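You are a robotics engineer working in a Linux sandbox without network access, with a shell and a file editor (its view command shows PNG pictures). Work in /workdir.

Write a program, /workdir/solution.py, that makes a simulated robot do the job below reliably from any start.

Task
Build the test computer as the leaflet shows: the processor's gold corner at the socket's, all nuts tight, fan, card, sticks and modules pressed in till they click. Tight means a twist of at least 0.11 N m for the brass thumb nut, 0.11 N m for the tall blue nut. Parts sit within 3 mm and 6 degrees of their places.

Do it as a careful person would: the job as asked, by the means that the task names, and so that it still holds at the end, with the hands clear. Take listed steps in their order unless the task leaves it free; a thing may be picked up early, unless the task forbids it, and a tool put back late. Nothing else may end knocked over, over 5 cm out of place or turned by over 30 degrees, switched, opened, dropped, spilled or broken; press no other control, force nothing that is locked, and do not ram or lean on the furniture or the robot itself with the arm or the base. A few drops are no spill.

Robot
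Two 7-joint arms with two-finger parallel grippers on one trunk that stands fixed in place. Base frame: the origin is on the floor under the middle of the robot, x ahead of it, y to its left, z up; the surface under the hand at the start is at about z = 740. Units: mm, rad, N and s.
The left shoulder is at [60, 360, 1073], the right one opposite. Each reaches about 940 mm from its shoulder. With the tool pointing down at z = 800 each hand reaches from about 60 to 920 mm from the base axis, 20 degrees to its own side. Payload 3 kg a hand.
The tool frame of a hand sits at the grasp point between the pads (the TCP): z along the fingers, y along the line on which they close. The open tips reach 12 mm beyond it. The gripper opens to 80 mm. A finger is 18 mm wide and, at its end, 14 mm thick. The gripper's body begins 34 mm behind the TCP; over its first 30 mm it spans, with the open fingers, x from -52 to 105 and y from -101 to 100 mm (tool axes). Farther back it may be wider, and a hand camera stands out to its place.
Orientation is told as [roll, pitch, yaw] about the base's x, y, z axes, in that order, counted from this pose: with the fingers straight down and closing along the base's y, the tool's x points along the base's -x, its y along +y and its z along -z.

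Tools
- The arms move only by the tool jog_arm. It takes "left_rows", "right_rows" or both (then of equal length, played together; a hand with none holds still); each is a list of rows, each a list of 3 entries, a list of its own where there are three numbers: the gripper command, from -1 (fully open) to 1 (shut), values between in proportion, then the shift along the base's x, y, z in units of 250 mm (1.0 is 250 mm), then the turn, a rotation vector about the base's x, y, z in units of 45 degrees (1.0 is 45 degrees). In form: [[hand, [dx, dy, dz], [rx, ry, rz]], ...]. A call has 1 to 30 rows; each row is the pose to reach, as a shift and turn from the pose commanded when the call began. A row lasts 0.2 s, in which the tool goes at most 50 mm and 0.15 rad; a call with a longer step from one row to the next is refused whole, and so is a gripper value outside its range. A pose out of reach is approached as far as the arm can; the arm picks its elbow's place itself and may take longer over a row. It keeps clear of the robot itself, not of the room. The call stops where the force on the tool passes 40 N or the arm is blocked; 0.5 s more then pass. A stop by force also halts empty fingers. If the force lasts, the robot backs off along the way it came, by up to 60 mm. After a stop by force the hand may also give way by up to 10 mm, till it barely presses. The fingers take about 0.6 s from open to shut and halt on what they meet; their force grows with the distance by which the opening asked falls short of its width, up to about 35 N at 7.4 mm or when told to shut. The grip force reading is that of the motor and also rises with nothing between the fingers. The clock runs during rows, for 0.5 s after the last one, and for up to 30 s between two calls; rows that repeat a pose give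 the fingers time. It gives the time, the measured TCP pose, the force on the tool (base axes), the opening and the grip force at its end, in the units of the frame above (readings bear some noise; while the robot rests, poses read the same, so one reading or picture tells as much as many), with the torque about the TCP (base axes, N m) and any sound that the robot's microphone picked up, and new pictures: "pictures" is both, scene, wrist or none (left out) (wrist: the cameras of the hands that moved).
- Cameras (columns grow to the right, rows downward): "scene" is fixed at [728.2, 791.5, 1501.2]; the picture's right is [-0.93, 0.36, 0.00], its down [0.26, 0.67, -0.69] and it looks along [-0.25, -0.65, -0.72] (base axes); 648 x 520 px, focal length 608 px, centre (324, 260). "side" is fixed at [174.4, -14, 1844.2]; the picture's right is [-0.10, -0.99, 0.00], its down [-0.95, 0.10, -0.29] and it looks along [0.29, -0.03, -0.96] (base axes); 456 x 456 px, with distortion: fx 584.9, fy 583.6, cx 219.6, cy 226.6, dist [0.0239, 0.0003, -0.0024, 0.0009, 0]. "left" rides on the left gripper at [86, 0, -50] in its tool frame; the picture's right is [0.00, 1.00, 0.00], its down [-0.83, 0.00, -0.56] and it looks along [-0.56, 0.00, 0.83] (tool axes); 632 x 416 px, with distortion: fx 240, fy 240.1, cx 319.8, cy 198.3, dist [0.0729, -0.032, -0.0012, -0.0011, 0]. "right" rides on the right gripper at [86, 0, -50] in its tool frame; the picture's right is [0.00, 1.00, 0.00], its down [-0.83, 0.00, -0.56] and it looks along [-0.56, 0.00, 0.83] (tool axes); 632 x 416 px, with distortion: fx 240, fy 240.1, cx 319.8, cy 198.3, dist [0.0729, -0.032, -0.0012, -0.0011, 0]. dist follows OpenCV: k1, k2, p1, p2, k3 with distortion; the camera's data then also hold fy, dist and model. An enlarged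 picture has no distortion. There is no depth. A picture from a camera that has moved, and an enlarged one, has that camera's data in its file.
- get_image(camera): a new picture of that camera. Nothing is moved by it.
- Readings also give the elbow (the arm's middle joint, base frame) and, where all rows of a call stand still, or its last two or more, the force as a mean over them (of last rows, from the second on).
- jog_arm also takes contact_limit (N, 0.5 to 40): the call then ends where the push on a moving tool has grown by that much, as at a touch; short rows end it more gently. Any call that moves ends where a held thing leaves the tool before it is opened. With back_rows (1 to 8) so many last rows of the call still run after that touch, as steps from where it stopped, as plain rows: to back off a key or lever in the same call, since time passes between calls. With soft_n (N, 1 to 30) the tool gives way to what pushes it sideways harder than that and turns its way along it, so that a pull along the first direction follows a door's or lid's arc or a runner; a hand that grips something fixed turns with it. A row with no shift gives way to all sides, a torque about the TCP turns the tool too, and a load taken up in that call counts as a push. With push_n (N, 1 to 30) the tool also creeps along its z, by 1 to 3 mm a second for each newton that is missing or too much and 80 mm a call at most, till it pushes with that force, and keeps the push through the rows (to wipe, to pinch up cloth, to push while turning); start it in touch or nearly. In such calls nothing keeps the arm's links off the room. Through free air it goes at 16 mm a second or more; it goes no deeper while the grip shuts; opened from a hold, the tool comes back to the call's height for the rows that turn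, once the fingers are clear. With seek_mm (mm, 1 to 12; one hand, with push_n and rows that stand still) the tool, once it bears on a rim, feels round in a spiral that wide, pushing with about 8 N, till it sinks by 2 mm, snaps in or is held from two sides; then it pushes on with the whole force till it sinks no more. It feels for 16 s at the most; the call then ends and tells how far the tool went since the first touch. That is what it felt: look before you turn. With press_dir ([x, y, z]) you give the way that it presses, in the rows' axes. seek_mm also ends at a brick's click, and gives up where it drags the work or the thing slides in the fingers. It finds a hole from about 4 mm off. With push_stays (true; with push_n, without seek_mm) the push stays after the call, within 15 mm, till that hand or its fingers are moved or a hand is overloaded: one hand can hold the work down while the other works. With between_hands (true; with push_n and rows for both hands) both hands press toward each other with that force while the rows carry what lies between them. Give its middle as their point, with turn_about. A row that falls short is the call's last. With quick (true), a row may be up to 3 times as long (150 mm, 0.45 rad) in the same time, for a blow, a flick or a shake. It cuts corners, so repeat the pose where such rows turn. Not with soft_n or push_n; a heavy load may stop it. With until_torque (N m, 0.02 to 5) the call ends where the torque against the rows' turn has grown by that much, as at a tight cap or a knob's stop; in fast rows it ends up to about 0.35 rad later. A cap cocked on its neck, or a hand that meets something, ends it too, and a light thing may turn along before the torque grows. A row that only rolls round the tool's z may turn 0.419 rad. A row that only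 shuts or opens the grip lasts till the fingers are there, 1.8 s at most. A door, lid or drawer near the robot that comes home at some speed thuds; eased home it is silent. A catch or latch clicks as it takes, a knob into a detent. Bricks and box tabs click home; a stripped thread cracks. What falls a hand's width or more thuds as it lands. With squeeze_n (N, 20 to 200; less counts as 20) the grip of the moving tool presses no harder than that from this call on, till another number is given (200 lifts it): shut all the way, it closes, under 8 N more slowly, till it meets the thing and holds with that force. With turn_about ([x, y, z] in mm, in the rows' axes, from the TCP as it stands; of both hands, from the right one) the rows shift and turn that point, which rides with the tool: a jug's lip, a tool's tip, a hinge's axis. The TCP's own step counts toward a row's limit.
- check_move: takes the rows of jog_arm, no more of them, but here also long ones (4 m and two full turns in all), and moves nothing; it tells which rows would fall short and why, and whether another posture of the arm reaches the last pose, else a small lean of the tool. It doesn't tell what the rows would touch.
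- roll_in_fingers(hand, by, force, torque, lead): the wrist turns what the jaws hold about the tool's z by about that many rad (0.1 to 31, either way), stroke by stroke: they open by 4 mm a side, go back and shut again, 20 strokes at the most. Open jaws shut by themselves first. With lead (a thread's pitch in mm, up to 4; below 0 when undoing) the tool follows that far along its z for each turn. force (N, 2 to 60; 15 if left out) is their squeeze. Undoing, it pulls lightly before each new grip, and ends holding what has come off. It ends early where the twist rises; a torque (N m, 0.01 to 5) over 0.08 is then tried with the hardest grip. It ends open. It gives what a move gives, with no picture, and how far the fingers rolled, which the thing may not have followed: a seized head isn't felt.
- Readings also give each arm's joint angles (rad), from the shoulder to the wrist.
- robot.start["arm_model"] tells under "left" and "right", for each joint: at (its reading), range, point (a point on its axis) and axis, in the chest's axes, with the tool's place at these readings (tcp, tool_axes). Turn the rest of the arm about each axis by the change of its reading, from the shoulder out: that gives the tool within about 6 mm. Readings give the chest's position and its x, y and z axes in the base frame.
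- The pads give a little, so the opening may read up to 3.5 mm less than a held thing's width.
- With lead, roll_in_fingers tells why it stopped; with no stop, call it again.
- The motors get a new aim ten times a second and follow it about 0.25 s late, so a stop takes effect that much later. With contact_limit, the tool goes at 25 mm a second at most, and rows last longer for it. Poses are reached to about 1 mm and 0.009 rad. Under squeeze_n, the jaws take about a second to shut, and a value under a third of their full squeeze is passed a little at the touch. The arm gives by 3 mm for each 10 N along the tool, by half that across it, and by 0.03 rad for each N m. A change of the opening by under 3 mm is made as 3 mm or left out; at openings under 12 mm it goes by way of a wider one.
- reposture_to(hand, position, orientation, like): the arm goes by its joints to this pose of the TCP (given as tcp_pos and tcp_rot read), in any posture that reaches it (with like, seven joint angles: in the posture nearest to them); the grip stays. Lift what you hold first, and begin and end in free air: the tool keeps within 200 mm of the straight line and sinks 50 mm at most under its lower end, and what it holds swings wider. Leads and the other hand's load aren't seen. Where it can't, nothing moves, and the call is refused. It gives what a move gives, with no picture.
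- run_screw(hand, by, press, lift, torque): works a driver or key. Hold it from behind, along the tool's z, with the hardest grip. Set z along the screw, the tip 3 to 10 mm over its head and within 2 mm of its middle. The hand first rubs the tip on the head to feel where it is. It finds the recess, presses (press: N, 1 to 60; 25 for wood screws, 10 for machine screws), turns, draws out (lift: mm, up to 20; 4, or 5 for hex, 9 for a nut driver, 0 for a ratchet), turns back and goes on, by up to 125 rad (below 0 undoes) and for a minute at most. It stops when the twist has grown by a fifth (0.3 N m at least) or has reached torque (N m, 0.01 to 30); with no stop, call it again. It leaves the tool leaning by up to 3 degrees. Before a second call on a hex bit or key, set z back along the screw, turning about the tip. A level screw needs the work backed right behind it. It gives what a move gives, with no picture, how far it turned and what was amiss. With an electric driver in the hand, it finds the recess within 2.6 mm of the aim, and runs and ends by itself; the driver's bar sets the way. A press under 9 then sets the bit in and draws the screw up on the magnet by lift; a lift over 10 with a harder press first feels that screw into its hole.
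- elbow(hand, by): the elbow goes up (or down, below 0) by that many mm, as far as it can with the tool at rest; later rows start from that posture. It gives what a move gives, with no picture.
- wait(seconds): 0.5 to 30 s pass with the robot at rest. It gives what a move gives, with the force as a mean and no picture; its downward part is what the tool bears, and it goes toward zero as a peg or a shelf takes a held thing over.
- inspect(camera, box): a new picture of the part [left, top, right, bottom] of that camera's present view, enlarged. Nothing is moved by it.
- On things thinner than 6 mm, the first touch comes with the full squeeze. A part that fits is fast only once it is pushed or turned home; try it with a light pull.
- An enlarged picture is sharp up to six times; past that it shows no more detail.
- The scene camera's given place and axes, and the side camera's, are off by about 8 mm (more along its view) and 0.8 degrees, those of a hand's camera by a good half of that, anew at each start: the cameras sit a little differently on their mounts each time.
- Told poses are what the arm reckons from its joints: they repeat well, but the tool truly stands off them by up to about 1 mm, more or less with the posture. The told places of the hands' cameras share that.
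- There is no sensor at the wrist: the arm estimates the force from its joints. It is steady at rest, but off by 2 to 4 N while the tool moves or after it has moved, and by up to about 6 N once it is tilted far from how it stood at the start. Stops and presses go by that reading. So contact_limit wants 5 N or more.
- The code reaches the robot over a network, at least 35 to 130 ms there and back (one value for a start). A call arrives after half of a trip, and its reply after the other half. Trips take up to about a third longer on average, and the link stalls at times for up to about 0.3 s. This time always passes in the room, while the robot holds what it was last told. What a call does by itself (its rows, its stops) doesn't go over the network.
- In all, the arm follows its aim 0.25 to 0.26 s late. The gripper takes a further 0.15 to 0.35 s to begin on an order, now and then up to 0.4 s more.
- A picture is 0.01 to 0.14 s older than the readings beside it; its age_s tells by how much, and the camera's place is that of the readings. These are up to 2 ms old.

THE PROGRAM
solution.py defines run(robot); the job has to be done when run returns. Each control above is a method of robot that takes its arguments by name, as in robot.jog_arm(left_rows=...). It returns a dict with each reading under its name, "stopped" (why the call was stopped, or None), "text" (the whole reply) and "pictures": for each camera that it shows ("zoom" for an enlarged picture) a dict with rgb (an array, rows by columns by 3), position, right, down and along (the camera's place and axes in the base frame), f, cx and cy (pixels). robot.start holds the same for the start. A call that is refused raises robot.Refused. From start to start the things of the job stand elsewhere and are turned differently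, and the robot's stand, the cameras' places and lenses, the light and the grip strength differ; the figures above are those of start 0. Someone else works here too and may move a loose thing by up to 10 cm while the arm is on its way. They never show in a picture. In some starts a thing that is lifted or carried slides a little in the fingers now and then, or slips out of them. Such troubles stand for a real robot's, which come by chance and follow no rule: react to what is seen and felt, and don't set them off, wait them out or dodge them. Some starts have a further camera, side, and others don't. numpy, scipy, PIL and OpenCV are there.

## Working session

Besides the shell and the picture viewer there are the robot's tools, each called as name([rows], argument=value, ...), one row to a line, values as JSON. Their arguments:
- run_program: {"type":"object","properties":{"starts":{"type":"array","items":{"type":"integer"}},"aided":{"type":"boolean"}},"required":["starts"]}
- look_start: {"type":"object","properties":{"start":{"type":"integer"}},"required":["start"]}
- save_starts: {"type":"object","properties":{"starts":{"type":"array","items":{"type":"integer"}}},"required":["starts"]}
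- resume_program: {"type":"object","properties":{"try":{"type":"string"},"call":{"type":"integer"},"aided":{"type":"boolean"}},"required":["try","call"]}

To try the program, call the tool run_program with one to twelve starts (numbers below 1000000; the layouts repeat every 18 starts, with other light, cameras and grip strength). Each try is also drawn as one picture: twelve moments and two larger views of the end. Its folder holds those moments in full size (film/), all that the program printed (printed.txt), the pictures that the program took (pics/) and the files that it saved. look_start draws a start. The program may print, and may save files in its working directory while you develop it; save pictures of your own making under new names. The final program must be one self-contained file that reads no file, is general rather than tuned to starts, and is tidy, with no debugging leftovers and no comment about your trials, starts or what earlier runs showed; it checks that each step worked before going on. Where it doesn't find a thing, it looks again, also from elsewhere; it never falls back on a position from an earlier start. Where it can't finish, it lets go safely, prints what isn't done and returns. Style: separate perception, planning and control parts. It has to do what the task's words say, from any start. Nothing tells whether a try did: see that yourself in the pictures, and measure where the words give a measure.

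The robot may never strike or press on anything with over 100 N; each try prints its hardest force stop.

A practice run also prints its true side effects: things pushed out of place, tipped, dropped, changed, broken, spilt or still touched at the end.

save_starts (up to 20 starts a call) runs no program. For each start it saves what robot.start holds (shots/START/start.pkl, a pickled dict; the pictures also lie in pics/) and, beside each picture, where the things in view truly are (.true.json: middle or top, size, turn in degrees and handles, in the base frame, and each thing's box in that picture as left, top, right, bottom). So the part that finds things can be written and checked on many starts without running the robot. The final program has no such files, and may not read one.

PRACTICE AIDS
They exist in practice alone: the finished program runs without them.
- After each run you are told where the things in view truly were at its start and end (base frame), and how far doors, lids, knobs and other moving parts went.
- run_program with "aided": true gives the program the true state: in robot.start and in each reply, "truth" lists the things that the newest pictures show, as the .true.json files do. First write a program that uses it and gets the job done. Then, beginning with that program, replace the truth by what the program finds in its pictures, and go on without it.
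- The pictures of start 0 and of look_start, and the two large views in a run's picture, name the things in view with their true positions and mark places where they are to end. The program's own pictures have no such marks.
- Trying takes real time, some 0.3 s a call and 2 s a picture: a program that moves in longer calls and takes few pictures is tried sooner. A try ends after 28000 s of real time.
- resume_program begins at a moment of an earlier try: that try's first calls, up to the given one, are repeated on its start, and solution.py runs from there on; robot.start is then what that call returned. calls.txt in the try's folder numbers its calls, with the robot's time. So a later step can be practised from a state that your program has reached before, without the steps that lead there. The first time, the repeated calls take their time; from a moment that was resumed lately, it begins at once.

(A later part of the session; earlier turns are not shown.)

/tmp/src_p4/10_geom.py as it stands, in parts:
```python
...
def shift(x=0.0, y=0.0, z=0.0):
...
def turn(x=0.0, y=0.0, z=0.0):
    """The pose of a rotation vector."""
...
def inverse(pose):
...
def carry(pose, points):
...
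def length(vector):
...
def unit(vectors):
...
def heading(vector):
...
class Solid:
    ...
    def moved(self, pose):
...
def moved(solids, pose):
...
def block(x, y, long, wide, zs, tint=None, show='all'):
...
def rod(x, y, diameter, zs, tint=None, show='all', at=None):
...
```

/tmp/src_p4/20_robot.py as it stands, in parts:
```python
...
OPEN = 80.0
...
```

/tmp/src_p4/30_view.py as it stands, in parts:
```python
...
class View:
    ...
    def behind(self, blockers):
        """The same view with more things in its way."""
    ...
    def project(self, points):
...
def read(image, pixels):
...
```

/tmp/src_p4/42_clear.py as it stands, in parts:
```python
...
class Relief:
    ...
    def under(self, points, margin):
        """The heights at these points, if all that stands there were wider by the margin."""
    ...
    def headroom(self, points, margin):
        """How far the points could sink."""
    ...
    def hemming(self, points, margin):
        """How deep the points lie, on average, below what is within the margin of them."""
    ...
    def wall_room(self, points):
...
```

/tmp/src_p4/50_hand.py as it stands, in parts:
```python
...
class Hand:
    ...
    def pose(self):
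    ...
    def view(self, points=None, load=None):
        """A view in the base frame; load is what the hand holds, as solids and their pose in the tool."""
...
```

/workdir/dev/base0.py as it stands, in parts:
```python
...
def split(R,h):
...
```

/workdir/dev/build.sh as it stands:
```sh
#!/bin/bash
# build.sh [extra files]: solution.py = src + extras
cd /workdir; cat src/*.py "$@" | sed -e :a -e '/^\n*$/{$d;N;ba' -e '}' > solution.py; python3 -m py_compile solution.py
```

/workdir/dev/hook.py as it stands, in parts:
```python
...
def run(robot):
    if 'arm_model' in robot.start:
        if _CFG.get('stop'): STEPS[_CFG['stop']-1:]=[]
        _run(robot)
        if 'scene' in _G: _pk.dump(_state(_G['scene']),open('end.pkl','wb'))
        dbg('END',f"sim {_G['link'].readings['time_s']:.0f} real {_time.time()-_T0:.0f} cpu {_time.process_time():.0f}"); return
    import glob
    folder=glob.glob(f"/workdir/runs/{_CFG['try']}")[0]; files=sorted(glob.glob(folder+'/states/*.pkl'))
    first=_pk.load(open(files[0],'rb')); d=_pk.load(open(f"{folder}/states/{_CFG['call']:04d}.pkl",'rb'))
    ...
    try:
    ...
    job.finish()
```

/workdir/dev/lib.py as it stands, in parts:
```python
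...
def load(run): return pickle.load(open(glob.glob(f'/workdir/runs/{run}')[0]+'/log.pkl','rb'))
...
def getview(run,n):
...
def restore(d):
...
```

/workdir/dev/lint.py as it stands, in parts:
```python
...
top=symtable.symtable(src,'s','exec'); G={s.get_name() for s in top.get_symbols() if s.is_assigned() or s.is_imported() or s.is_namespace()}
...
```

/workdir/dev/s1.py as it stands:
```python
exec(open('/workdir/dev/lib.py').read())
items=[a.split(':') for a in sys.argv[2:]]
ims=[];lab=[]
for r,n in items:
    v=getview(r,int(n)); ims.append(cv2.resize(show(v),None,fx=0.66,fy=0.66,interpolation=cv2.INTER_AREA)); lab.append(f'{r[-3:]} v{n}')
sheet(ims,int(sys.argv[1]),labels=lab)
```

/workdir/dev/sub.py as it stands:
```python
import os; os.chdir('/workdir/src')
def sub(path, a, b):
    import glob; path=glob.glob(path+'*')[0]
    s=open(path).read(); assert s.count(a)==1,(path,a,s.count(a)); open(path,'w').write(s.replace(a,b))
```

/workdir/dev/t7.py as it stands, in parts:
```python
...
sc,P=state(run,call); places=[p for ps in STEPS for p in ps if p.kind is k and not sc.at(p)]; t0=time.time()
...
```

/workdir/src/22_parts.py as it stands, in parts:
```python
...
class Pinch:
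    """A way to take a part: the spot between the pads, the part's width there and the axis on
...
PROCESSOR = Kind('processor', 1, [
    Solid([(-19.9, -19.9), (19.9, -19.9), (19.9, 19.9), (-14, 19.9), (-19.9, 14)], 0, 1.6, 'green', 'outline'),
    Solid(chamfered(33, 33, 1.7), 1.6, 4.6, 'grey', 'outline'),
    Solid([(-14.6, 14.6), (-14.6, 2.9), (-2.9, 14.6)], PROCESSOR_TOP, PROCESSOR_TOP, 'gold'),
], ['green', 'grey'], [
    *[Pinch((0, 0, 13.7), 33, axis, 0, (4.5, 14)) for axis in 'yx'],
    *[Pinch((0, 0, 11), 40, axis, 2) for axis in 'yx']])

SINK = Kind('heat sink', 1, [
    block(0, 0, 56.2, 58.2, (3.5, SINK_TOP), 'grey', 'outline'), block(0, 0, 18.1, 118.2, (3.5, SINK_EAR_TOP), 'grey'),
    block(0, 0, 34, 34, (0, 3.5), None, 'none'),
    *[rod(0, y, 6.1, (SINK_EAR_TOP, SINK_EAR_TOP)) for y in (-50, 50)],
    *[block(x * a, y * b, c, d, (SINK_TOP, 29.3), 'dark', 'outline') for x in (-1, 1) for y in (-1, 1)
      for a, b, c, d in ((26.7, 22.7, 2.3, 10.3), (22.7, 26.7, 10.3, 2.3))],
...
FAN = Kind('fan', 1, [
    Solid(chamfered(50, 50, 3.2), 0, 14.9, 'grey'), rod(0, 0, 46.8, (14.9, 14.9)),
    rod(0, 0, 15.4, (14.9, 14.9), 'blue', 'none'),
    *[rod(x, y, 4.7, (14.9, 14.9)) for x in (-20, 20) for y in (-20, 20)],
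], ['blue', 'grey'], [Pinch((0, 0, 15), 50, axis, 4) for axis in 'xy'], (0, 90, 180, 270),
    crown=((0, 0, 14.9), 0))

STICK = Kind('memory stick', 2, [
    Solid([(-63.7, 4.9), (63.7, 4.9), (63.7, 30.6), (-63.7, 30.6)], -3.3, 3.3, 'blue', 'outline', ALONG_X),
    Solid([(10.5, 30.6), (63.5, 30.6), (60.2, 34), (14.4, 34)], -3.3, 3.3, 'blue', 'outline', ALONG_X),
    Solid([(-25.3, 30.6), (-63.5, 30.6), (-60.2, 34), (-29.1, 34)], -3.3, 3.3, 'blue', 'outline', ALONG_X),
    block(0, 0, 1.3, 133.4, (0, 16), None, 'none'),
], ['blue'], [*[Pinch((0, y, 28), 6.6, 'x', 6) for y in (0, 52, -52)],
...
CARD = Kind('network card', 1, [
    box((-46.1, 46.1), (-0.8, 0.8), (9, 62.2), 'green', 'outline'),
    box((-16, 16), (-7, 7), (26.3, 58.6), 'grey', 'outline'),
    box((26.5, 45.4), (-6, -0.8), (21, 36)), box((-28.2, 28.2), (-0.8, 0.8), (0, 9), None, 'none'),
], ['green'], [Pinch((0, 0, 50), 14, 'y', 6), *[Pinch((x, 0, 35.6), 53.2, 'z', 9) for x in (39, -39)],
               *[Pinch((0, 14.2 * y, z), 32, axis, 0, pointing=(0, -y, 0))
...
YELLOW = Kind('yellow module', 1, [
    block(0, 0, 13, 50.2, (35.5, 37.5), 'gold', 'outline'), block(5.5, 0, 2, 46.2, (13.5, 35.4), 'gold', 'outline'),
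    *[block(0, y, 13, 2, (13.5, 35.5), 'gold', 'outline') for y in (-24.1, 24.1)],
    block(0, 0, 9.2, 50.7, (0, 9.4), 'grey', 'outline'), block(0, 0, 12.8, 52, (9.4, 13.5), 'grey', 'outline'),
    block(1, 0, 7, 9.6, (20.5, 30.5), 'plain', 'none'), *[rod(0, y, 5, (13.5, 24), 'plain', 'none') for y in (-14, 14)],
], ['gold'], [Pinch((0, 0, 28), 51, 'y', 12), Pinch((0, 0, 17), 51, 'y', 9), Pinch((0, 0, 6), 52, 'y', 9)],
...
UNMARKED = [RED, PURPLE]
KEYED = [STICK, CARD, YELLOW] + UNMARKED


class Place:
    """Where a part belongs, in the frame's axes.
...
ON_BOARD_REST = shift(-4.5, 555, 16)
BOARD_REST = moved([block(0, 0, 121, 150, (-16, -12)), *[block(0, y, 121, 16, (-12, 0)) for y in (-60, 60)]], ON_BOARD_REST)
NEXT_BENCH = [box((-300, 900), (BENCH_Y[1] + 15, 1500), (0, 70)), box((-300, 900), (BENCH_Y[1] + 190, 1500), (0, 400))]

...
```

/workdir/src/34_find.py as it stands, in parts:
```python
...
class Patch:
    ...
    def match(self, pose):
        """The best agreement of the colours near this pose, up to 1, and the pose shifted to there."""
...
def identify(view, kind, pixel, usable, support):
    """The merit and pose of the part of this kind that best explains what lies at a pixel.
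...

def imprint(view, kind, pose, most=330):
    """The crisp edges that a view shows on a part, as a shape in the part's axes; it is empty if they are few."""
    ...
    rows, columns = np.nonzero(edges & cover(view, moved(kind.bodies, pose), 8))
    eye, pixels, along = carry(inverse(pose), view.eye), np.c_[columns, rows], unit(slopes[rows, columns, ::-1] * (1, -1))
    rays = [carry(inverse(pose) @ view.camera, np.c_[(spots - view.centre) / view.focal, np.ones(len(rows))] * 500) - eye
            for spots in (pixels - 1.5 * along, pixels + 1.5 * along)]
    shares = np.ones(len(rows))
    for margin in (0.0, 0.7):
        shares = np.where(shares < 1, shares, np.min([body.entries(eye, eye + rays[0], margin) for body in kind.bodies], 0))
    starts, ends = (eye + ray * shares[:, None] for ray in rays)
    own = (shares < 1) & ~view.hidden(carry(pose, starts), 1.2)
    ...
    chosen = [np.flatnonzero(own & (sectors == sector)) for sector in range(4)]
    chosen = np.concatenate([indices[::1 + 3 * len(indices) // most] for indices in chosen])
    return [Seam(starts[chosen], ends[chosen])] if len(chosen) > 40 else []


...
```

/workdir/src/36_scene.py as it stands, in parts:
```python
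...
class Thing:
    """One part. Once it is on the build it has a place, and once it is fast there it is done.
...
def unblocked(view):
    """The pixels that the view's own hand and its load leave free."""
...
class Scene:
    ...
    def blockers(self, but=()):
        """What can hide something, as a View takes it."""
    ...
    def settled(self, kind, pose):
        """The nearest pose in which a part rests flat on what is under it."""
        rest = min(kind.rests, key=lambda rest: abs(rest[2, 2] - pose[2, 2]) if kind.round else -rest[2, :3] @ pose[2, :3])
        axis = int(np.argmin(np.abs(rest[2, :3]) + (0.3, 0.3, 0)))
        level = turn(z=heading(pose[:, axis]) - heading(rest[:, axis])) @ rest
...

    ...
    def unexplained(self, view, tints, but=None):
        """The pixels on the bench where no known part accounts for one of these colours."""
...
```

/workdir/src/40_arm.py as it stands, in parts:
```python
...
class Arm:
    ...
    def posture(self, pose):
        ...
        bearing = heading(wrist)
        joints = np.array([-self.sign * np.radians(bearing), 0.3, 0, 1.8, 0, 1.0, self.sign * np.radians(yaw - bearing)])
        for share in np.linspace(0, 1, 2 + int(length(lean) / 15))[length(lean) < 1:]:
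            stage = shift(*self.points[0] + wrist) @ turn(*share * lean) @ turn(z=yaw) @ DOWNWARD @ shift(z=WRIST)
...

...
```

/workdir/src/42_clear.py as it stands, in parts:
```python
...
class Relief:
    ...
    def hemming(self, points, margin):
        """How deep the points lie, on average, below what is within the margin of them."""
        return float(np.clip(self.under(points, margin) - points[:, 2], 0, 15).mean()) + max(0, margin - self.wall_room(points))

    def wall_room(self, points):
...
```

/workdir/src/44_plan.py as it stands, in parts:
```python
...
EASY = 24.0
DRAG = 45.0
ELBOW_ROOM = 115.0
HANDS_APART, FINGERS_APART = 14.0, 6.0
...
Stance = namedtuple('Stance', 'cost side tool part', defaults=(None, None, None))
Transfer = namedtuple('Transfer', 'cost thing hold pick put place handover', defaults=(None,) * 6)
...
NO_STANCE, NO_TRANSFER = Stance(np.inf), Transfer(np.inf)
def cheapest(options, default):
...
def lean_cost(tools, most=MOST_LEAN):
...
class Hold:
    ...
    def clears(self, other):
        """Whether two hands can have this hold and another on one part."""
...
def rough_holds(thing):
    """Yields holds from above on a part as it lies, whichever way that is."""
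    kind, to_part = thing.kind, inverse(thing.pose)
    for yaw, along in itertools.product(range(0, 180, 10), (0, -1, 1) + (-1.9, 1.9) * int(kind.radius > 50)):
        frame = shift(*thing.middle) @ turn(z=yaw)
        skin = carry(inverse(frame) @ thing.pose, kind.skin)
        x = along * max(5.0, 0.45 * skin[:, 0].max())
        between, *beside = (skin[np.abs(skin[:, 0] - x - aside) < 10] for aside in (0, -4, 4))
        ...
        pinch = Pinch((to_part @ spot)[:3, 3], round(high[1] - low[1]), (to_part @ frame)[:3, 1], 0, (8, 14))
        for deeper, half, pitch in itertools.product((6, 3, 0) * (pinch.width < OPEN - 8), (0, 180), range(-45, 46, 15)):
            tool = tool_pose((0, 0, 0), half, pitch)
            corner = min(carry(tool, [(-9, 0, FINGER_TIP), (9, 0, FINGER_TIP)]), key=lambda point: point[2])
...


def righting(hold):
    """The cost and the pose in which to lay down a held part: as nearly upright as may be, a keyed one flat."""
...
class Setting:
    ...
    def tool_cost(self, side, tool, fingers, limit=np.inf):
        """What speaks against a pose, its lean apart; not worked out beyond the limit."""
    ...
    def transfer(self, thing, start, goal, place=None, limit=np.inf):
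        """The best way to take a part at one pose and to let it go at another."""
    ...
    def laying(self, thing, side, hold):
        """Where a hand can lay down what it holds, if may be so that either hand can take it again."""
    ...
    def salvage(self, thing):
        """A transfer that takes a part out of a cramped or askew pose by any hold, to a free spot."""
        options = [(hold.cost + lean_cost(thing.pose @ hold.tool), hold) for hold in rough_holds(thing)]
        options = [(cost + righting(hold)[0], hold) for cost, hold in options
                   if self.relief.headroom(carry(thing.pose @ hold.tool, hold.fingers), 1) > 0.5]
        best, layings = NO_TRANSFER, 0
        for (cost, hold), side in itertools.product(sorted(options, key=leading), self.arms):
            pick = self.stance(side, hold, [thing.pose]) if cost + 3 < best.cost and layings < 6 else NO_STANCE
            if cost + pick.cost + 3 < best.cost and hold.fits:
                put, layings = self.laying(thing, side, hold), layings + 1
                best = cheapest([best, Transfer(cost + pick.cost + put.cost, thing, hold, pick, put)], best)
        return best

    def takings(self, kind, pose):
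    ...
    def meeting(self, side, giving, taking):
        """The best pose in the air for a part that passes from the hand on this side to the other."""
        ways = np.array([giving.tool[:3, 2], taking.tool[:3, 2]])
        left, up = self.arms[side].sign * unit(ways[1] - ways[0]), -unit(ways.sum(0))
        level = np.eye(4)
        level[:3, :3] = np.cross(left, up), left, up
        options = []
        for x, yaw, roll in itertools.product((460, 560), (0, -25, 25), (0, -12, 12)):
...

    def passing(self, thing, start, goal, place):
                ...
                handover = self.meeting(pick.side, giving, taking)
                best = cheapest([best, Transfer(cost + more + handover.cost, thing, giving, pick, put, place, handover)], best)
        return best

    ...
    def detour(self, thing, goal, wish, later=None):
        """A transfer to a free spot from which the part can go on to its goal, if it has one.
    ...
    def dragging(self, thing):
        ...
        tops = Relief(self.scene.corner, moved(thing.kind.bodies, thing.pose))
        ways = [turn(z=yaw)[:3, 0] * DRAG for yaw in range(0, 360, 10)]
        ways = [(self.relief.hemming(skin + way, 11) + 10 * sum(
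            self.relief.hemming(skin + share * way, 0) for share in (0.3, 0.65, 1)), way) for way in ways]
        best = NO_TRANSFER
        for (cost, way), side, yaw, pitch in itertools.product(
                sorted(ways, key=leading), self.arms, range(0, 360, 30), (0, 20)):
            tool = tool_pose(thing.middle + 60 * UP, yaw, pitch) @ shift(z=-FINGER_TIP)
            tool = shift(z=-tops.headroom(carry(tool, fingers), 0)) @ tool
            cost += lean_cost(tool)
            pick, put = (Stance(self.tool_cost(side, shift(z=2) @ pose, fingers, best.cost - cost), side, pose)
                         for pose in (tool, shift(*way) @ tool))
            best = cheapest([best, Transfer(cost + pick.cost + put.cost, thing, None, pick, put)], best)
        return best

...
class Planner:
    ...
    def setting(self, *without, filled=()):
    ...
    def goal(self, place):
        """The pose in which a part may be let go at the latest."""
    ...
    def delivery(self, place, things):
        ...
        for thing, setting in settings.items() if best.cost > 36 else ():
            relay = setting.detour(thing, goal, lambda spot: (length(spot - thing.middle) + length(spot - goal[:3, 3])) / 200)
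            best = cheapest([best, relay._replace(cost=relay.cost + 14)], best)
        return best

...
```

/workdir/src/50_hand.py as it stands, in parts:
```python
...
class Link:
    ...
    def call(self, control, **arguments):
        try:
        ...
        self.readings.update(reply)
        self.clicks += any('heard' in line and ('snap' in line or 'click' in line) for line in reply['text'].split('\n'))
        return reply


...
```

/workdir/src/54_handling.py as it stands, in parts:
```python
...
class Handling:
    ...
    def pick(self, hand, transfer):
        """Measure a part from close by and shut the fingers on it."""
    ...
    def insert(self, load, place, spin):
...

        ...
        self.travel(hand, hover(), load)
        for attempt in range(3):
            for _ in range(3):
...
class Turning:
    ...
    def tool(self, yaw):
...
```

```bash
cd /workdir; cat > /tmp/e2.py <<'E'
exec(open('/workdir/dev/sub.py').read())
sub('22','''BOARD_REST = moved([block(0, 0, 121, 150, (-16, -12)), *[block(0, y, 121, 16, (-12, 0)) for y in (-60, 60)]], ON_BOARD_REST)''',
'''BOARD_REST = moved([block(0, 0, 121, 150, (-16, -12)), *[block(0, y, 121, 16, (-12, 0)) for y in (-60, 60)]],
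                   ON_BOARD_REST)''')
sub('22','''KEYED = [STICK, CARD, YELLOW] + UNMARKED
''','''KEYED = [STICK, CARD, YELLOW] + UNMARKED
# Parts that one hand alone cannot turn over.
SQUAT = [PROCESSOR, SINK, FAN]
''')
sub('34','''    eye, pixels, along = carry(inverse(pose), view.eye), np.c_[columns, rows], unit(slopes[rows, columns, ::-1] * (1, -1))
    rays = [carry(inverse(pose) @ view.camera, np.c_[(spots - view.centre) / view.focal, np.ones(len(rows))] * 500) - eye
            for spots in (pixels - 1.5 * along, pixels + 1.5 * along)]
    shares = np.ones(len(rows))
    for margin in (0.0, 0.7):
        shares = np.where(shares < 1, shares, np.min([body.entries(eye, eye + rays[0], margin) for body in kind.bodies], 0))
''','''    pixels, along = np.c_[columns, rows], unit(slopes[rows, columns, ::-1] * (1, -1))
    camera = inverse(pose) @ view.camera
    eye = camera[:3, 3]
    rays = [carry(camera, np.c_[(spots - view.centre) / view.focal, np.ones(len(rows))] * 500) - eye
            for spots in (pixels - 1.5 * along, pixels + 1.5 * along)]
    shares = np.ones(len(rows))
    for margin in (0.0, 0.7):
        entries = np.min([body.entries(eye, eye + rays[0], margin) for body in kind.bodies], 0)
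        shares = np.where(shares < 1, shares, entries)
''')
sub('34','def imprint(view, kind, pose, most=330):','def imprint(view, kind, pose):')
sub('34','indices[::1 + 3 * len(indices) // most]','indices[::1 + len(indices) // 110]')
sub('36','''        rest = min(kind.rests, key=lambda rest: abs(rest[2, 2] - pose[2, 2]) if kind.round else -rest[2, :3] @ pose[2, :3])
''','''        def tilt(rest):
            return abs(rest[2, 2] - pose[2, 2]) if kind.round else -rest[2, :3] @ pose[2, :3]

        rest = min(kind.rests, key=tilt)
''')
sub('40','''        joints = np.array([-self.sign * np.radians(bearing), 0.3, 0, 1.8, 0, 1.0, self.sign * np.radians(yaw - bearing)])
''','''        joints = [-self.sign * np.radians(bearing), 0.3, 0, 1.8, 0, 1.0, self.sign * np.radians(yaw - bearing)]
''')
sub('42','''        return float(np.clip(self.under(points, margin) - points[:, 2], 0, 15).mean()) + max(0, margin - self.wall_room(points))
''','''        depths = np.clip(self.under(points, margin) - points[:, 2], 0, 15)
        return float(depths.mean()) + max(0, margin - self.wall_room(points))
''')
sub('44','''    kind, to_part = thing.kind, inverse(thing.pose)
    for yaw, along in itertools.product(range(0, 180, 10), (0, -1, 1) + (-1.9, 1.9) * int(kind.radius > 50)):
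        frame = shift(*thing.middle) @ turn(z=yaw)
''','''    kind, to_part = thing.kind, inverse(thing.pose)
    square = heading(min(thing.pose[:3, :3].T, key=lambda axis: abs(axis[2])))
    for yaw, along in itertools.product(range(0, 180, 10), (0, -1, 1) + (-1.9, 1.9) * int(kind.radius > 50)):
        frame = shift(*thing.middle) @ turn(z=square + yaw)
''')
sub('44','''        for deeper, half, pitch in itertools.product((6, 3, 0) * (pinch.width < OPEN - 8), (0, 180), range(-45, 46, 15)):
''','''        depths = (6, 3, 0) if pinch.width < OPEN - 8 else ()
        for deeper, half, pitch in itertools.product(depths, (0, 180), range(-45, 46, 15)):
''')
sub('44','''                best = cheapest([best, Transfer(cost + more + handover.cost, thing, giving, pick, put, place, handover)], best)
''','''                if cost + more + handover.cost < best.cost:
                    best = Transfer(cost + more + handover.cost, thing, giving, pick, put, place, handover)
''')
sub('44','''            relay = setting.detour(thing, goal, lambda spot: (length(spot - thing.middle) + length(spot - goal[:3, 3])) / 200)
''','''            relay = setting.detour(
                thing, goal, lambda spot: (length(spot - thing.middle) + length(spot - goal[:3, 3])) / 200)
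''')
sub('50','''        self.clicks += any('heard' in line and ('snap' in line or 'click' in line) for line in reply['text'].split('\\n'))
''','''        sounds = [line for line in reply['text'].split('\\n') if 'heard' in line]
        self.clicks += any('snap' in sound or 'click' in sound for sound in sounds)
''')
sub('54','for attempt in range(3):','for _attempt in range(3):')
sub('44','''        """A transfer that takes a part out of a cramped or askew pose by any hold, to a free spot."""
        options = [(hold.cost + lean_cost(thing.pose @ hold.tool), hold) for hold in rough_holds(thing)]
        options = [(cost + righting(hold)[0], hold) for cost, hold in options
                   if self.relief.headroom(carry(thing.pose @ hold.tool, hold.fingers), 1) > 0.5]
''','''        """A transfer that takes a part out of a cramped or askew pose by any hold, to a free spot."""
        overturned = thing.kind in SQUAT and thing.pose[2, 2] < -0.3
        options = [(hold.cost + lean_cost(thing.pose @ hold.tool), hold) for hold in rough_holds(thing)]
        options = [(cost if overturned else cost + righting(hold)[0], hold) for cost, hold in options
                   if self.relief.headroom(carry(thing.pose @ hold.tool, hold.fingers), 1) > 0.5]
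''')
sub('44','''                put, layings = self.laying(thing, side, hold), layings + 1
                best = cheapest([best, Transfer(cost + pick.cost + put.cost, thing, hold, pick, put)], best)
        return best
''','''                begun, layings = Transfer(cost + pick.cost, thing, hold, pick), layings + 1
                best = cheapest([best, self.turned_over(begun) if overturned else self.laid(begun, side, hold)], best)
        return best

    def laid(self, transfer, side, hold):
        """A transfer that is begun, ended on a free spot by the hand with this hold."""
        put = self.laying(transfer.thing, side, hold)
        return transfer._replace(cost=transfer.cost + put.cost, put=put)

    def turned_over(self, transfer):
        """A transfer that is begun, ended by the other hand, which takes the part from its top."""
        giving, side = transfer.hold, transfer.pick.side
        holds = sorted(rough_holds(Thing(giving.kind, np.eye(4))), key=lambda hold: hold.cost + lean_cost(hold.tool))
        takings = itertools.islice((hold for hold in holds if hold.fits and giving.clears(hold)), 8)
        handover = min((self.meeting(side, giving, hold) for hold in takings),
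                       key=lambda option: option.cost + option.hold.cost, default=None)
        if handover is None:
            return NO_TRANSFER
        passed = transfer._replace(cost=transfer.cost + handover.cost, handover=handover)
        return self.laid(passed, next(other for other in self.arms if other != side), handover.hold)
''')
sub('44','''        left, up = self.arms[side].sign * unit(ways[1] - ways[0]), -unit(ways.sum(0))
        level = np.eye(4)
        level[:3, :3] = np.cross(left, up), left, up
''','''        left, cameras = self.arms[side].sign * unit(ways[1] - ways[0]), giving.tool[:3, 0] + taking.tool[:3, 0]
        ahead = unit(np.cross(left, -ways.sum(0) if ways[0] @ ways[1] > -0.9 else cameras))
        level = np.eye(4)
        level[:3, :3] = ahead, left, np.cross(ahead, left)
''')
E
python3 /tmp/e2.py; dev/build.sh; python3 dev/lint.py; cat dev/t7.py; ls runs/030_start185/states | head -20
```

```text
UNUSED def run 2905
UNUSED arg edges_from eye
UNUSED local insert _attempt
UNUSED name _attempt 2587
SIGNATURE .update 2003
exec(open('/workdir/dev/lib.py').read())
run,call,k=sys.argv[1],int(sys.argv[2]),kind_of(sys.argv[3])
sc,P=state(run,call); places=[p for ps in STEPS for p in ps if p.kind is k and not sc.at(p)]; t0=time.time()
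for th in sc.loose(k):
    print(run,six(th.pose),'tray',sc.tray[:2,3],th.doubtful,th.askew); S=P.setting(th); goal=P.goal(places[0])
    print('takers',S.sides_for(k,th.pose),S.sides_for(k,th.pose,goal),'givers',S.sides_for(k,goal,th.pose),S.sides_for(k,goal))
for t in P.transfers(places):
    print('  ',trs(t),round(time.time()-t0),flush=True)
    if t.thing and len(sys.argv)<5: break
for b in sc.loose(BOARD):
    c=sc.covered(b.pose); t=P.uncovering(b); print("board",six(b.pose),len(c),trs(t),len(sc.covered(t.put.part)),round(time.time()-t0))
0069.pkl
0077.pkl
0086.pkl
0106.pkl
0126.pkl
0146.pkl
0165.pkl
0170.pkl
0182.pkl
0187.pkl
0196.pkl
0216.pkl
0240.pkl
0257.pkl
0280.pkl
0285.pkl
0309.pkl
0315.pkl
0339.pkl
0343.pkl
```

```bash
cd /workdir; sed -i 's/for _attempt in range(3):/for _ in range(3):/' src/54_handling.py; dev/build.sh; for c in 280 309 339 451; do python3 dev/t7.py 030_start185 $c proc; done; python3 dev/t7.py 030_start181 414 fan;  for c in 206 306 354; do python3 dev/t7.py 027_start112 $c proc; done
```

```text
030_start185 [ 647.15  -97.07  756.81 -104.82   86.53   38.26] tray [ 685.75 -244.48] False True
takers [] [] givers [] ['left', 'right']
   none 0
   none 0
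   processor right 21.7 (649,-103,763 y-74 p-0) c8.5 -> (537,246,753 y-90 p0) c2.3 ASIDE ROUGH HANDOVER [-0.  -2.5 -8.6] 14
030_start185 [671.1  -92.11 748.94  -3.15 173.57  14.48] tray [ 685.75 -244.48] False True
takers [] [] givers [] ['left', 'right']
   none 0
   none 1
   processor right 21.9 (672,-101,756 y-268 p-0) c2.0 -> (491,6,753 y-120 p0) c2.1 ASIDE ROUGH HANDOVER [-1.  -7.3 -8.7] 6
030_start185 [ 642.92  -97.94  745.6   135.08 -117.41    0.45] tray [ 685.75 -244.48] False True
takers [] [] givers [] ['left', 'right']
   none 1
   none 1
   processor left 36.1 (644,-107,757 y-92 p15) c8.9 -> (491,-161,755 y90 p16) c1.3 ASIDE ROUGH HANDOVER [  8.9   0.1 -11.4] 9
030_start185 [698.99 -99.76 745.74 179.43   0.44  -1.5 ] tray [ 685.75 -244.48] False True
takers [] [] givers [] ['left', 'right']
   none 0
   none 1
   DRAG right 48.0 (699,-100,758 y90 p0) -> (655,-108,758 y90 p0) 6
030_start181 [ 586.66 -172.17  761.51  117.42  118.42  -16.97] tray [ 634.29 -294.5 ] False True
takers [] [] givers [] ['left', 'right']
   none 1
   none 1
   DRAG right 41.6 (587,-174,779 y60 p0) -> (631,-167,779 y60 p0) 10
027_start112 [ 631.49 -114.64  748.84  167.16   24.53   -3.76] tray [ 685.29 -245.16] False True
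takers [] [] givers [] ['left', 'right']
   none 1
   none 1
   processor left 27.0 (634,-124,760 y-74 p-0) c2.8 -> (535,-25,753 y0 p0) c1.5 ASIDE ROUGH HANDOVER [-0.7 11.3 -9.3] 10
027_start112 [ 565.52 -158.86  747.66  176.2    24.33   11.61] tray [ 685.29 -245.16] False True
takers [] [] givers [] ['left', 'right']
   none 1
   none 1
   processor left 21.5 (574,-156,758 y16 p-0) c3.5 -> (520,-100,753 y30 p0) c1.1 ASIDE ROUGH HANDOVER [10.4  0.5 -9.4] 11
027_start112 [ 555.3  -112.06  745.19  176.91   27.27   -0.07] tray [ 685.29 -245.16] False True
takers [] [] givers [] ['left', 'right']
   none 1
   none 1
   processor right 22.8 (555,-112,754 y18 p0) c1.4 -> (520,-98,755 y-90 p16) c0.5 ASIDE ROUGH HANDOVER [-0.   0.2 -9.2] 10
```

```bash
cd /workdir; echo '{"skip":[2,5],"drop":[],"try":"030_start185","call":280,"stop":4}' > dev/cfg.json; dev/build.sh dev/hook.py dev/eA.py
```

```text
(no output)
```

resume_program(try="030_start185", call=280, aided=true)

```text
start 185: the program ran to its end; ended at 542 s after 116 calls; force stops 0; side effects: none; picture: runs/032_start185/film.png
truly, at the start (base frame, mm): small mainboard middle [582.0, 303.0, 768.0], turned -161.0 degrees; orange board spacer middle [637.0, 204.0, 747.0], turned -93.0 degrees; orange board spacer middle [557.0, 412.0, 747.0], turned -145.0 degrees; orange board spacer middle [524.0, 385.0, 747.0], turned 165.0 degrees; orange board spacer middle [610.0, 451.0, 747.0], turned -9.0 degrees; small processor middle [623.0, -160.0, 757.0], turned -90.0 degrees; heat sink middle [510.0, -237.0, 755.0], turned 11.0 degrees; brass thumb nut middle [471.0, 164.0, 747.0], turned 177.0 degrees; brass thumb nut middle [466.0, 128.0, 747.0], turned -54.0 degrees; brass thumb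 nut middle [519.0, 82.0, 747.0], turned 77.0 degrees; brass thumb nut middle [535.0, 15.0, 747.0], turned -90.0 degrees; tall blue nut middle [502.0, -46.0, 749.0], turned 39.0 degrees; tall blue nut middle [510.0, -99.0, 749.0], turned 34.0 degrees; white sink fan middle [620.0, -250.0, 752.0], turned -90.0 degrees; blue memory stick middle [767.0, -285.0, 762.0], turned -90.0 degrees; blue memory stick middle [725.0, -285.0, 762.0], turned -90.0 degrees
truly, at the end (base frame, mm): small mainboard middle [675.0, 30.0, 798.0], turned -90.0 degrees; orange board spacer middle [751.0, -66.0, 775.0], turned 161.0 degrees; orange board spacer middle [750.0, 126.0, 775.0], turned -146.0 degrees; orange board spacer middle [599.0, -66.0, 775.0], turned 151.0 degrees; orange board spacer middle [599.0, 126.0, 775.0], turned -107.0 degrees; small processor middle [651.0, -89.0, 743.0], turned 91.0 degrees; heat sink middle [510.0, -237.0, 755.0], turned 11.0 degrees; brass thumb nut middle [471.0, 164.0, 747.0], turned 177.0 degrees; brass thumb nut middle [466.0, 128.0, 747.0], turned -54.0 degrees; brass thumb nut middle [519.0, 82.0, 747.0], turned 77.0 degrees; brass thumb nut middle [535.0, 15.0, 747.0], turned -90.0 degrees; tall blue nut middle [502.0, -46.0, 749.0], turned 39.0 degrees; tall blue nut middle [510.0, -99.0, 749.0], turned 34.0 degrees; white sink fan middle [620.0, -250.0, 752.0], turned -90.0 degrees; blue memory stick middle [767.0, -285.0, 762.0], turned -90.0 degrees; blue memory stick middle [725.0, -285.0, 762.0], turned -90.0 degrees
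Stopped: the frame is not to be seen.
Not done: spacer, spacer, spacer, spacer, mainboard, processor
```

```bash
cd /workdir; sed -i "s/    if 'arm_model' in robot.start:/    if not _CFG.get('try'):/" dev/hook.py; dev/build.sh dev/hook.py dev/eA.py; head -3 runs/032_start185/log.txt | cut -c1-200
```

```text
[3] l  6r g80  > 559.2 299.4 969.7 | -0.1 14.9 0.2 | F -0 2 2 T -0.15 -0.03 -0.16 w 79.9 E 347 1375 
[4] l  3r g14  > 559.3 299.4 969.8 | -0.1 14.9 0.2 | F -0 2 2 T -0.14 -0.01 -0.15 w 14.4 E 347 1375 
[7] l  3r g80  > 559.3 299.4 969.8 | -0.1 14.9 0.2 | F -0 2 2 T -0.13 0.00 -0.15 w 79.7 E 347 1375 
```

resume_program(try="030_start185", call=280, aided=true)

```text
start 185: the program ran to its end; ended at 1039 s after 266 calls; force stops 0; side effects: none; picture: runs/033_start185/film.png
truly, at the start (base frame, mm): small mainboard middle [582.0, 303.0, 768.0], turned -161.0 degrees; orange board spacer middle [637.0, 204.0, 747.0], turned -93.0 degrees; orange board spacer middle [557.0, 412.0, 747.0], turned -145.0 degrees; orange board spacer middle [524.0, 385.0, 747.0], turned 165.0 degrees; orange board spacer middle [610.0, 451.0, 747.0], turned -9.0 degrees; small processor middle [623.0, -160.0, 757.0], turned -90.0 degrees; heat sink middle [510.0, -237.0, 755.0], turned 11.0 degrees; brass thumb nut middle [471.0, 164.0, 747.0], turned 177.0 degrees; brass thumb nut middle [466.0, 128.0, 747.0], turned -54.0 degrees; brass thumb nut middle [519.0, 82.0, 747.0], turned 77.0 degrees; brass thumb nut middle [535.0, 15.0, 747.0], turned -90.0 degrees; tall blue nut middle [502.0, -46.0, 749.0], turned 39.0 degrees; tall blue nut middle [510.0, -99.0, 749.0], turned 34.0 degrees; white sink fan middle [620.0, -250.0, 752.0], turned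 -90.0 degrees; blue memory stick middle [767.0, -285.0, 762.0], turned -90.0 degrees; blue memory stick middle [725.0, -285.0, 762.0], turned -90.0 degrees
truly, at the end (base frame, mm): 
Trouble: the fingers did not get the processor.
Trouble: the fingers did not get the processor.
Trouble: the other hand did not get the processor.
Trouble: the fingers did not get the processor.
Trouble: the fan slipped out of the fingers.
Trouble: no processor can be brought to its place.
```

```bash
cd /workdir; grep -n "TRANSFER\|TROUBLE\|resolve\|GAVE" runs/033_start185/log.txt | cut -c1-170; n=$(grep -n "other hand did not" runs/033_start185/log.txt | cut -d: -f1); sed -n "$((n-24)),${n}p" runs/033_start185/log.txt | cut -c1-170
```

```text
3:[0] TRANSFER processor right 21.7 (649,-103,763 y-74 p-0) -> (537,246,753 y-90 p0) ASIDE ROUGH HANDOVER [-0. -2.5 -8.6]
9:[5] TROUBLE the fingers did not get the processor
18:[17] resolve processor True ASKEW [647.2 -94.8 755.4] tilt 132 true [([651.0, -89.0, 743.0], 180)]
20:[17] TRANSFER processor right 16.8 (649,-101,763 y-264 p-0) -> (491,6,753 y-120 p0) ASIDE ROUGH HANDOVER [ 1.9 -1.1 -6.8]
26:[22] TROUBLE the fingers did not get the processor
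35:[34] resolve processor True ASKEW [649. -90.1 750.5] tilt 141 true [([651.0, -89.0, 743.0], 180)]
37:[34] TRANSFER processor left 32.5 (650,-100,753 y-84 p-0) -> (491,-159,753 y90 p0) ASIDE ROUGH HANDOVER [-2.4 -7. -4.4]
65:[61] TROUBLE the other hand did not get the processor
78:[86] resolve processor True ASKEW [649.5 -95.1 742.9] tilt 179 true [([649.0, -95.0, 743.0], 180)]
80:[86] TRANSFER DRAG ASIDE processor right 54.5 (649,-95,758 y90 p0) -> (694,-103,758 y90 p0)
95:[113] resolve processor True ASKEW [685.9 -99.3 743.9] tilt 179 true [([686.0, -100.0, 743.0], 180)]
97:[113] TRANSFER DRAG ASIDE processor right 50.1 (686,-99,758 y90 p0) -> (644,-115,758 y90 p0)
114:[142] resolve processor True ASKEW [650. -95.4 743.1] tilt 179 true [([650.0, -96.0, 743.0], 180)]
116:[142] TRANSFER DRAG ASIDE processor left 66.9 (650,-95,758 y-90 p0) -> (611,-118,758 y-90 p0)
133:[171] resolve processor True ASKEW [621.7 -97.8 752.1] tilt 153 true []
135:[171] TRANSFER processor right 28.5 (619,-107,759 y82 p-0) -> (537,231,753 y-60 p0) ASIDE ROUGH HANDOVER [-0.3 -6. -8. ]
141:[176] TROUBLE the fingers did not get the processor
150:[188] resolve processor True ASKEW [622.4 -96.3 743.2] tilt 179 true []
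152:[188] TRANSFER blue nut right 3.2 (501,-104,753 y34 p3) -> (520,-410,753 y90 p3) ASIDE [-3. -0. 27.3]
170:[206] TRANSFER blue nut left 2.7 (493,-52,753 y-141 p2) -> (542,221,753 y-60 p2) ASIDE [-3. 0. 27.5]
189:[225] TRANSFER heat sink right 5.4 (510,-236,762 y-169 p-8) -> (610,-459,762 y-60 p-8) ASIDE [ 0. 0. 22.]
211:[247] TRANSFER fan right 1.8 (620,-250,760 y-0 p4) -> (521,-324,755 y0 p4) ASIDE [ 0. 0. 15.]
221:[258] TROUBLE the fan slipped out of the fingers
227:[264] GAVEUP the processor does not get to its place
[38] l  8r g46 contact=10 > 649.8 -99.9 753.3 | 0.0 -0.1 -83.9 | F 0 1 2 T -0.11 0.09 0.07 w 46.1 E 180 1151 
[39] l  3r g0  > 649.9 -99.9 753.4 | 0.0 -0.1 -83.9 | F 0 1 3 T -0.11 0.11 0.07 w 38.9 E 180 1151 
[41] sight v7 processor 0.03 [ 0. -0. 0. -0. 0. -0.]
[42] l  4r g0  > 650.3 -99.8 769.5 | 0.0 -0.1 -83.9 | F 1 1 3 T -0.13 0.22 -0.07 w 38.9 E 182 1161 
[43] l  28r g0  > 598.6 203.1 962.3 | 4.8 66.0 70.1 | F 0 1 4 T 0.50 -0.34 0.12 w 38.9 E 372 1313 
[44] l  6r g0  > 586.1 278.4 982.0 | 78.7 49.5 146.4 | F -1 1 5 T 0.62 -0.29 0.11 w 38.9 E 410 1291 
[45] r  13r g58  > 532.5 -270.5 1021.2 | 53.1 30.1 -45.9 | F -1 2 -3 T 0.08 -0.12 0.04 w 58.0 E -379 1398 
[47] sight v8 processor 0.05 [ 0. -0. 0. -0. 0. -0.]
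[48] l  8r g0  > 556.0 5.7 972.4 | 78.6 49.6 146.3 | F 0 1 4 T 0.59 -0.36 0.08 w 38.9 E 316 1300 
[49] r  7r g58  > 540.6 -40.3 1007.5 | 53.0 30.0 -45.8 | F -0 2 -2 T -0.04 -0.08 -0.10 w 58.0 E -312 1386 
[50] r  9r g58 contact=10 > 556.9 -6.1 984.0 | 53.0 30.0 -45.8 | F -0 3 -4 T 0.01 -0.05 -0.07 w 58.0 E -288 1371 
[51] r  3r g0  > 554.0 -3.9 980.3 | 52.7 30.5 -45.8 | F -9 6 -4 T 0.09 0.06 -0.23 w 5.2 E -287 1371 
[52] r  3r g58  > 551.3 -3.5 977.9 | 52.3 30.9 -46.5 | F -0 3 -4 T 0.11 -0.08 -0.07 w 58.3 E -287 1371 
[53] r  8r g58  > 531.7 -270.2 1020.1 | 53.4 30.4 -45.4 | F -0 4 -2 T -0.10 -0.03 -0.08 w 58.3 E -376 1398 
[54] l  7r g0  > 585.6 279.6 981.4 | 78.6 49.8 146.1 | F 0 1 5 T 0.58 -0.37 0.13 w 39.1 E 410 1290 
[55] r  13r g58  > 620.0 -360.4 1040.0 | 0.0 0.1 0.1 | F -0 -0 -1 T -0.19 -0.06 0.02 w 58.3 E -357 1383 
[56] l  28r g0  > 646.3 -75.1 890.0 | -3.9 -3.7 -71.3 | F 0 1 2 T 0.02 0.06 -0.07 w 39.1 E 218 1245 
[57] l  6r g0  > 649.4 -99.9 795.0 | 0.1 0.0 -83.6 | F -0 0 0 T 0.02 -0.01 -0.08 w 39.1 E 184 1178 
[58] l  2r g0  > 649.9 -100.0 775.2 | 0.1 -0.1 -83.6 | F 0 1 2 T -0.13 0.04 0.02 w 39.1 E 182 1166 
[59] l  9r g0 contact=6 > 649.7 -100.0 771.1 | 0.1 -0.1 -83.6 | F -1 2 3 T -0.23 0.01 0.03 w 39.1 E 181 1163 row 4: TOUCH
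[59] height processor 17.7 xy [-0.3 -0.1]
[59] height processor 17.7 xy [-0.3 -0.1]
[60] l  3r g52  > 649.8 -100.1 771.3 | 0.1 -0.1 -83.6 | F -1 2 3 T -0.21 0.00 0.03 w 52.0 E 181 1163 
[61] l  6r g52  > 649.2 -99.4 836.3 | 0.1 -0.1 -83.6 | F 0 0 3 T 0.00 -0.01 -0.07 w 52.0 E 190 1202 
[61] TROUBLE the other hand did not get the processor
```

```bash
cd /workdir; python3 dev/s1.py 3 033_start185:1 033_start185:2 033_start185:3 033_start185:7 027_start112:118 027_start112:119 030_start181:143 030_start181:144 030_start181:145
```

```text
(no output)
```

View /workdir/v/a.png

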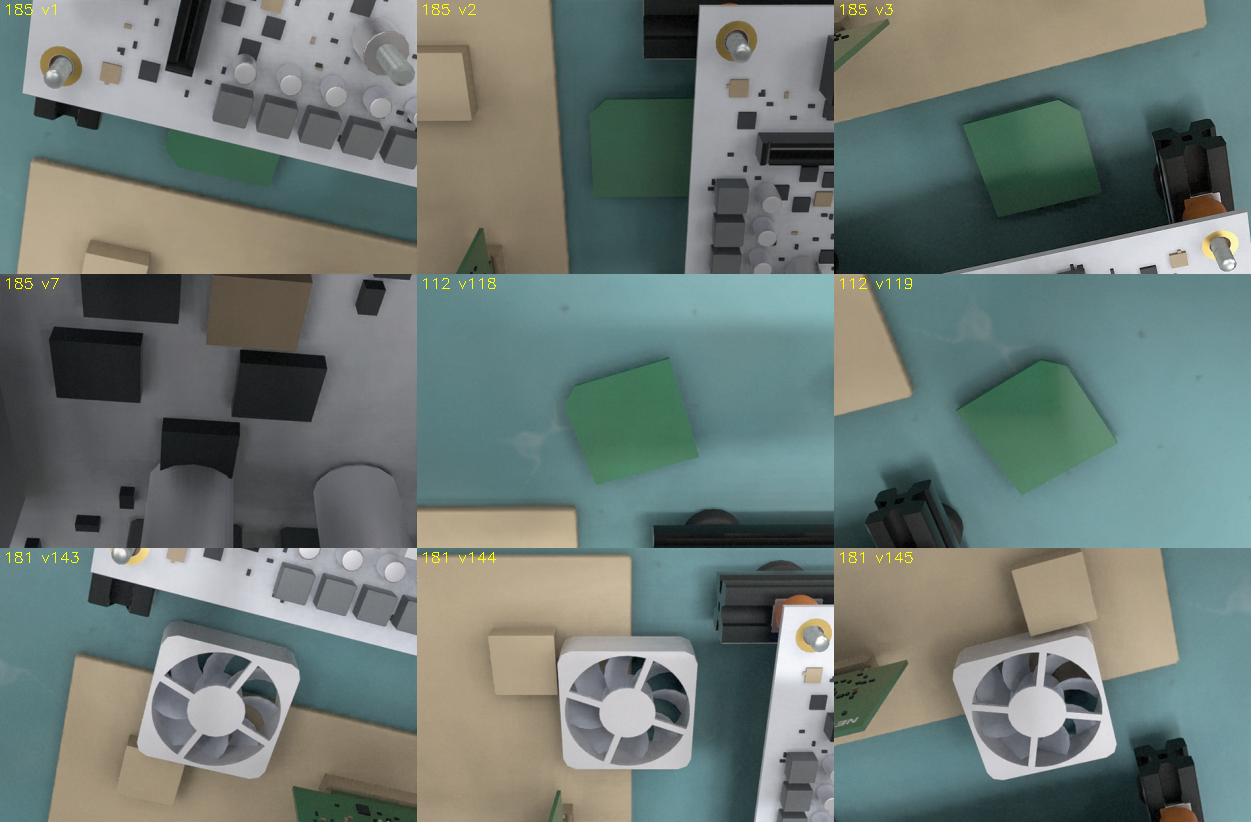

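```bash
cd /workdir; cat > /tmp/e3.py <<'E'
exec(open('/workdir/dev/sub.py').read())
sub('22','''    *[Pinch((0, 0, 11), 40, axis, 2) for axis in 'yx']])''','''    *[Pinch((0, 0, 11), 40, axis, 2) for axis in 'yx']], lies=[turn(y=180)])''')
sub('22','''    *[rod(x, y, 4.7, (14.9, 14.9)) for x in (-20, 20) for y in (-20, 20)],
''','''    *[rod(x, y, 4.7, (14.9, 14.9)) for x in (-20, 20) for y in (-20, 20)],
    rod(0, 0, 46.8, (0, 0), at=turn(x=180)), rod(0, 0, 21, (0, 0), 'light', at=turn(x=180)),
''')
sub('22','''    crown=((0, 0, 14.9), 0))''','''    lies=[turn(y=180)], crown=((0, 0, 14.9), 0))''')
sub('44','DRAG = 45.0\n','DRAGS = 45.0, 90.0, 135.0\n')
sub('44','''        ways = [turn(z=yaw)[:3, 0] * DRAG for yaw in range(0, 360, 10)]
        ways = [(self.relief.hemming(skin + way, 11) + 10 * sum(
            self.relief.hemming(skin + share * way, 0) for share in (0.3, 0.65, 1)), way) for way in ways]
''','''
        def hindrance(way):
            scraping = sum(self.relief.hemming(skin + gone * unit(way), 0) for gone in np.arange(length(way), 1, -15))
            return 10 * scraping + sum(self.relief.hemming(skin + way, margin) for margin in (11, 30)) + length(way) / 90

        ways = [turn(z=yaw)[:3, 0] * drag for yaw in range(0, 360, 5) for drag in DRAGS]
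        ways = sorted(((hindrance(way), way) for way in ways), key=leading)[:40]
''')
sub('44','''        for (cost, way), side, yaw, pitch in itertools.product(
                sorted(ways, key=leading), self.arms, range(0, 360, 30), (0, 20)):
''','''        for (cost, way), side, yaw, pitch in itertools.product(ways, self.arms, range(0, 360, 30), (0, 20)):
''')
sub('44','''            pick, put = (Stance(self.tool_cost(side, shift(z=2) @ pose, fingers, best.cost - cost), side, pose)
                         for pose in (tool, shift(*way) @ tool))
            best = cheapest([best, Transfer(cost + pick.cost + put.cost, thing, None, pick, put)], best)
''','''            poses = [shift(*share * way) @ tool for share in np.linspace(0, 1, 4)]
            for pose in poses:
                cost += self.tool_cost(side, shift(z=2) @ pose, fingers) / 2 if cost < best.cost else np.inf
            if cost < best.cost:
                best = Transfer(cost, thing, None, Stance(0, side, poses[0]), Stance(0, side, poses[-1]))
''')
E
python3 /tmp/e3.py; dev/build.sh; cat > dev/t15.py <<'E'
# replay identify: t15.py RUNGLOB kind
exec(open('/workdir/dev/lib.py').read())
for k in map(kind_of,sys.argv[2:]):
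  for d in sorted(glob.glob('/workdir/runs/'+sys.argv[1])):
    run=d.split('/')[-1]
    for l in open(d+'/log.txt'):
        m=re.match(r'\[(\d+)\] id v(\d+) '+k.name+r' ([-0-9.]+) \[(.*?)\].*tilt (\d+)',l)
        if m:
            v=getview(run,int(m[2])); dd=pickle.load(open(f'{d}/views/{int(m[2]):03d}.pkl','rb')); sc=restore(dd['state']); p=np.array(m[4].split(),float)+k.middle
            u=sc.unexplained(v,k.tints)&unblocked(v); v=v.behind(sc.blockers())
            merit,pose=identify(v,k,v.project(p),u,sc.support)
            if max(merit,float(m[3]))>0.36: print(run[4:],m[2],k.name,m[3],'->',round(merit,2),'UPSIDE DOWN' if pose[2,2]<0 else '', 'NEW' if float(m[3])<0.52<merit else '',end=' | ')
E
python3 dev/t15.py '02[89]*' fan proc; echo; for c in 339 451 396; do python3 dev/t7.py 030_start185 $c proc | tail -1; done; python3 dev/t7.py 030_start181 414 fan | tail -1;  python3 dev/t7.py 033_start185 86 proc | tail -1
```

```text
start144 15 fan 0.88 -> 0.88   | start145 15 fan 0.36 -> 0.36   | start145 16 fan 0.84 -> 0.84   | start146 16 fan 0.84 -> 0.84   | start147 16 fan 0.78 -> 0.79   | start148 16 fan 0.86 -> 0.86   | start149 16 fan 0.86 -> 0.86   | start150 16 fan 0.86 -> 0.86   | start151 15 fan 0.88 -> 0.88   | start152 15 fan 0.83 -> 0.83   | start154 16 fan 0.88 -> 0.87   | start159 15 fan 0.36 -> 0.36   | start159 16 fan 0.86 -> 0.87   | start161 16 fan 0.79 -> 0.79   | start165 17 fan 0.86 -> 0.86   | start170 17 fan 0.83 -> 0.83   | start171 16 fan 0.37 -> 0.37   | start171 17 fan 0.87 -> 0.87   | start173 17 fan 0.47 -> 0.47   | start173 18 fan 0.88 -> 0.88   | start174 17 fan 0.87 -> 0.87   | start175 17 fan 0.89 -> 0.89   | start176 17 fan 0.38 -> 0.34   | start176 18 fan 0.84 -> 0.84   | start178 17 fan 0.35 -> 0.37   | start178 18 fan 0.84 ->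 0.84   | start144 18 processor 0.7 -> 0.72   | start145 19 processor 0.68 -> 0.71   | start146 29 processor 0.77 -> 0.77   | start147 36 processor 0.74 -> 0.74   | start148 19 processor 0.65 -> 0.69   | start149 19 processor 0.73 -> 0.74   | start150 27 processor 0.77 -> 0.77   | start151 27 processor 0.76 -> 0.76   | start151 126 processor 0.76 -> 0.77   | start152 35 processor 0.71 -> 0.71   | start154 19 processor 0.69 -> 0.72   | start159 19 processor 0.7 -> 0.73   | start161 19 processor 0.62 -> 0.67   | start165 20 processor 0.7 -> 0.7   | start170 19 processor 0.71 -> 0.71   | start171 20 processor 0.71 -> 0.71   | start173 21 processor 0.7 -> 0.7   | start174 20 processor 0.69 -> 0.69   | start174 96 processor 0.68 -> 0.67   | start175 19 processor 0.69 -> 0.69   | start176 21 processor 0.71 -> 0.7   | start178 21 processor 0.71 -> 0.71   | 
   processor left 36.1 (644,-107,757 y-92 p15) c8.9 -> (491,-161,755 y90 p16) c1.3 ASIDE ROUGH HANDOVER [  8.9   0.1 -11.4] 9
   DRAG right 57.8 (699,-100,758 y90 p0) -> (654,-104,758 y90 p0) 6
   DRAG right 65.5 (633,-95,757 y90 p0) -> (676,-107,757 y90 p0) 8
   DRAG right 47.4 (587,-174,779 y60 p0) -> (542,-178,779 y60 p0) 10
   DRAG right 61.7 (649,-95,758 y90 p0) -> (693,-107,758 y90 p0) 10
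```

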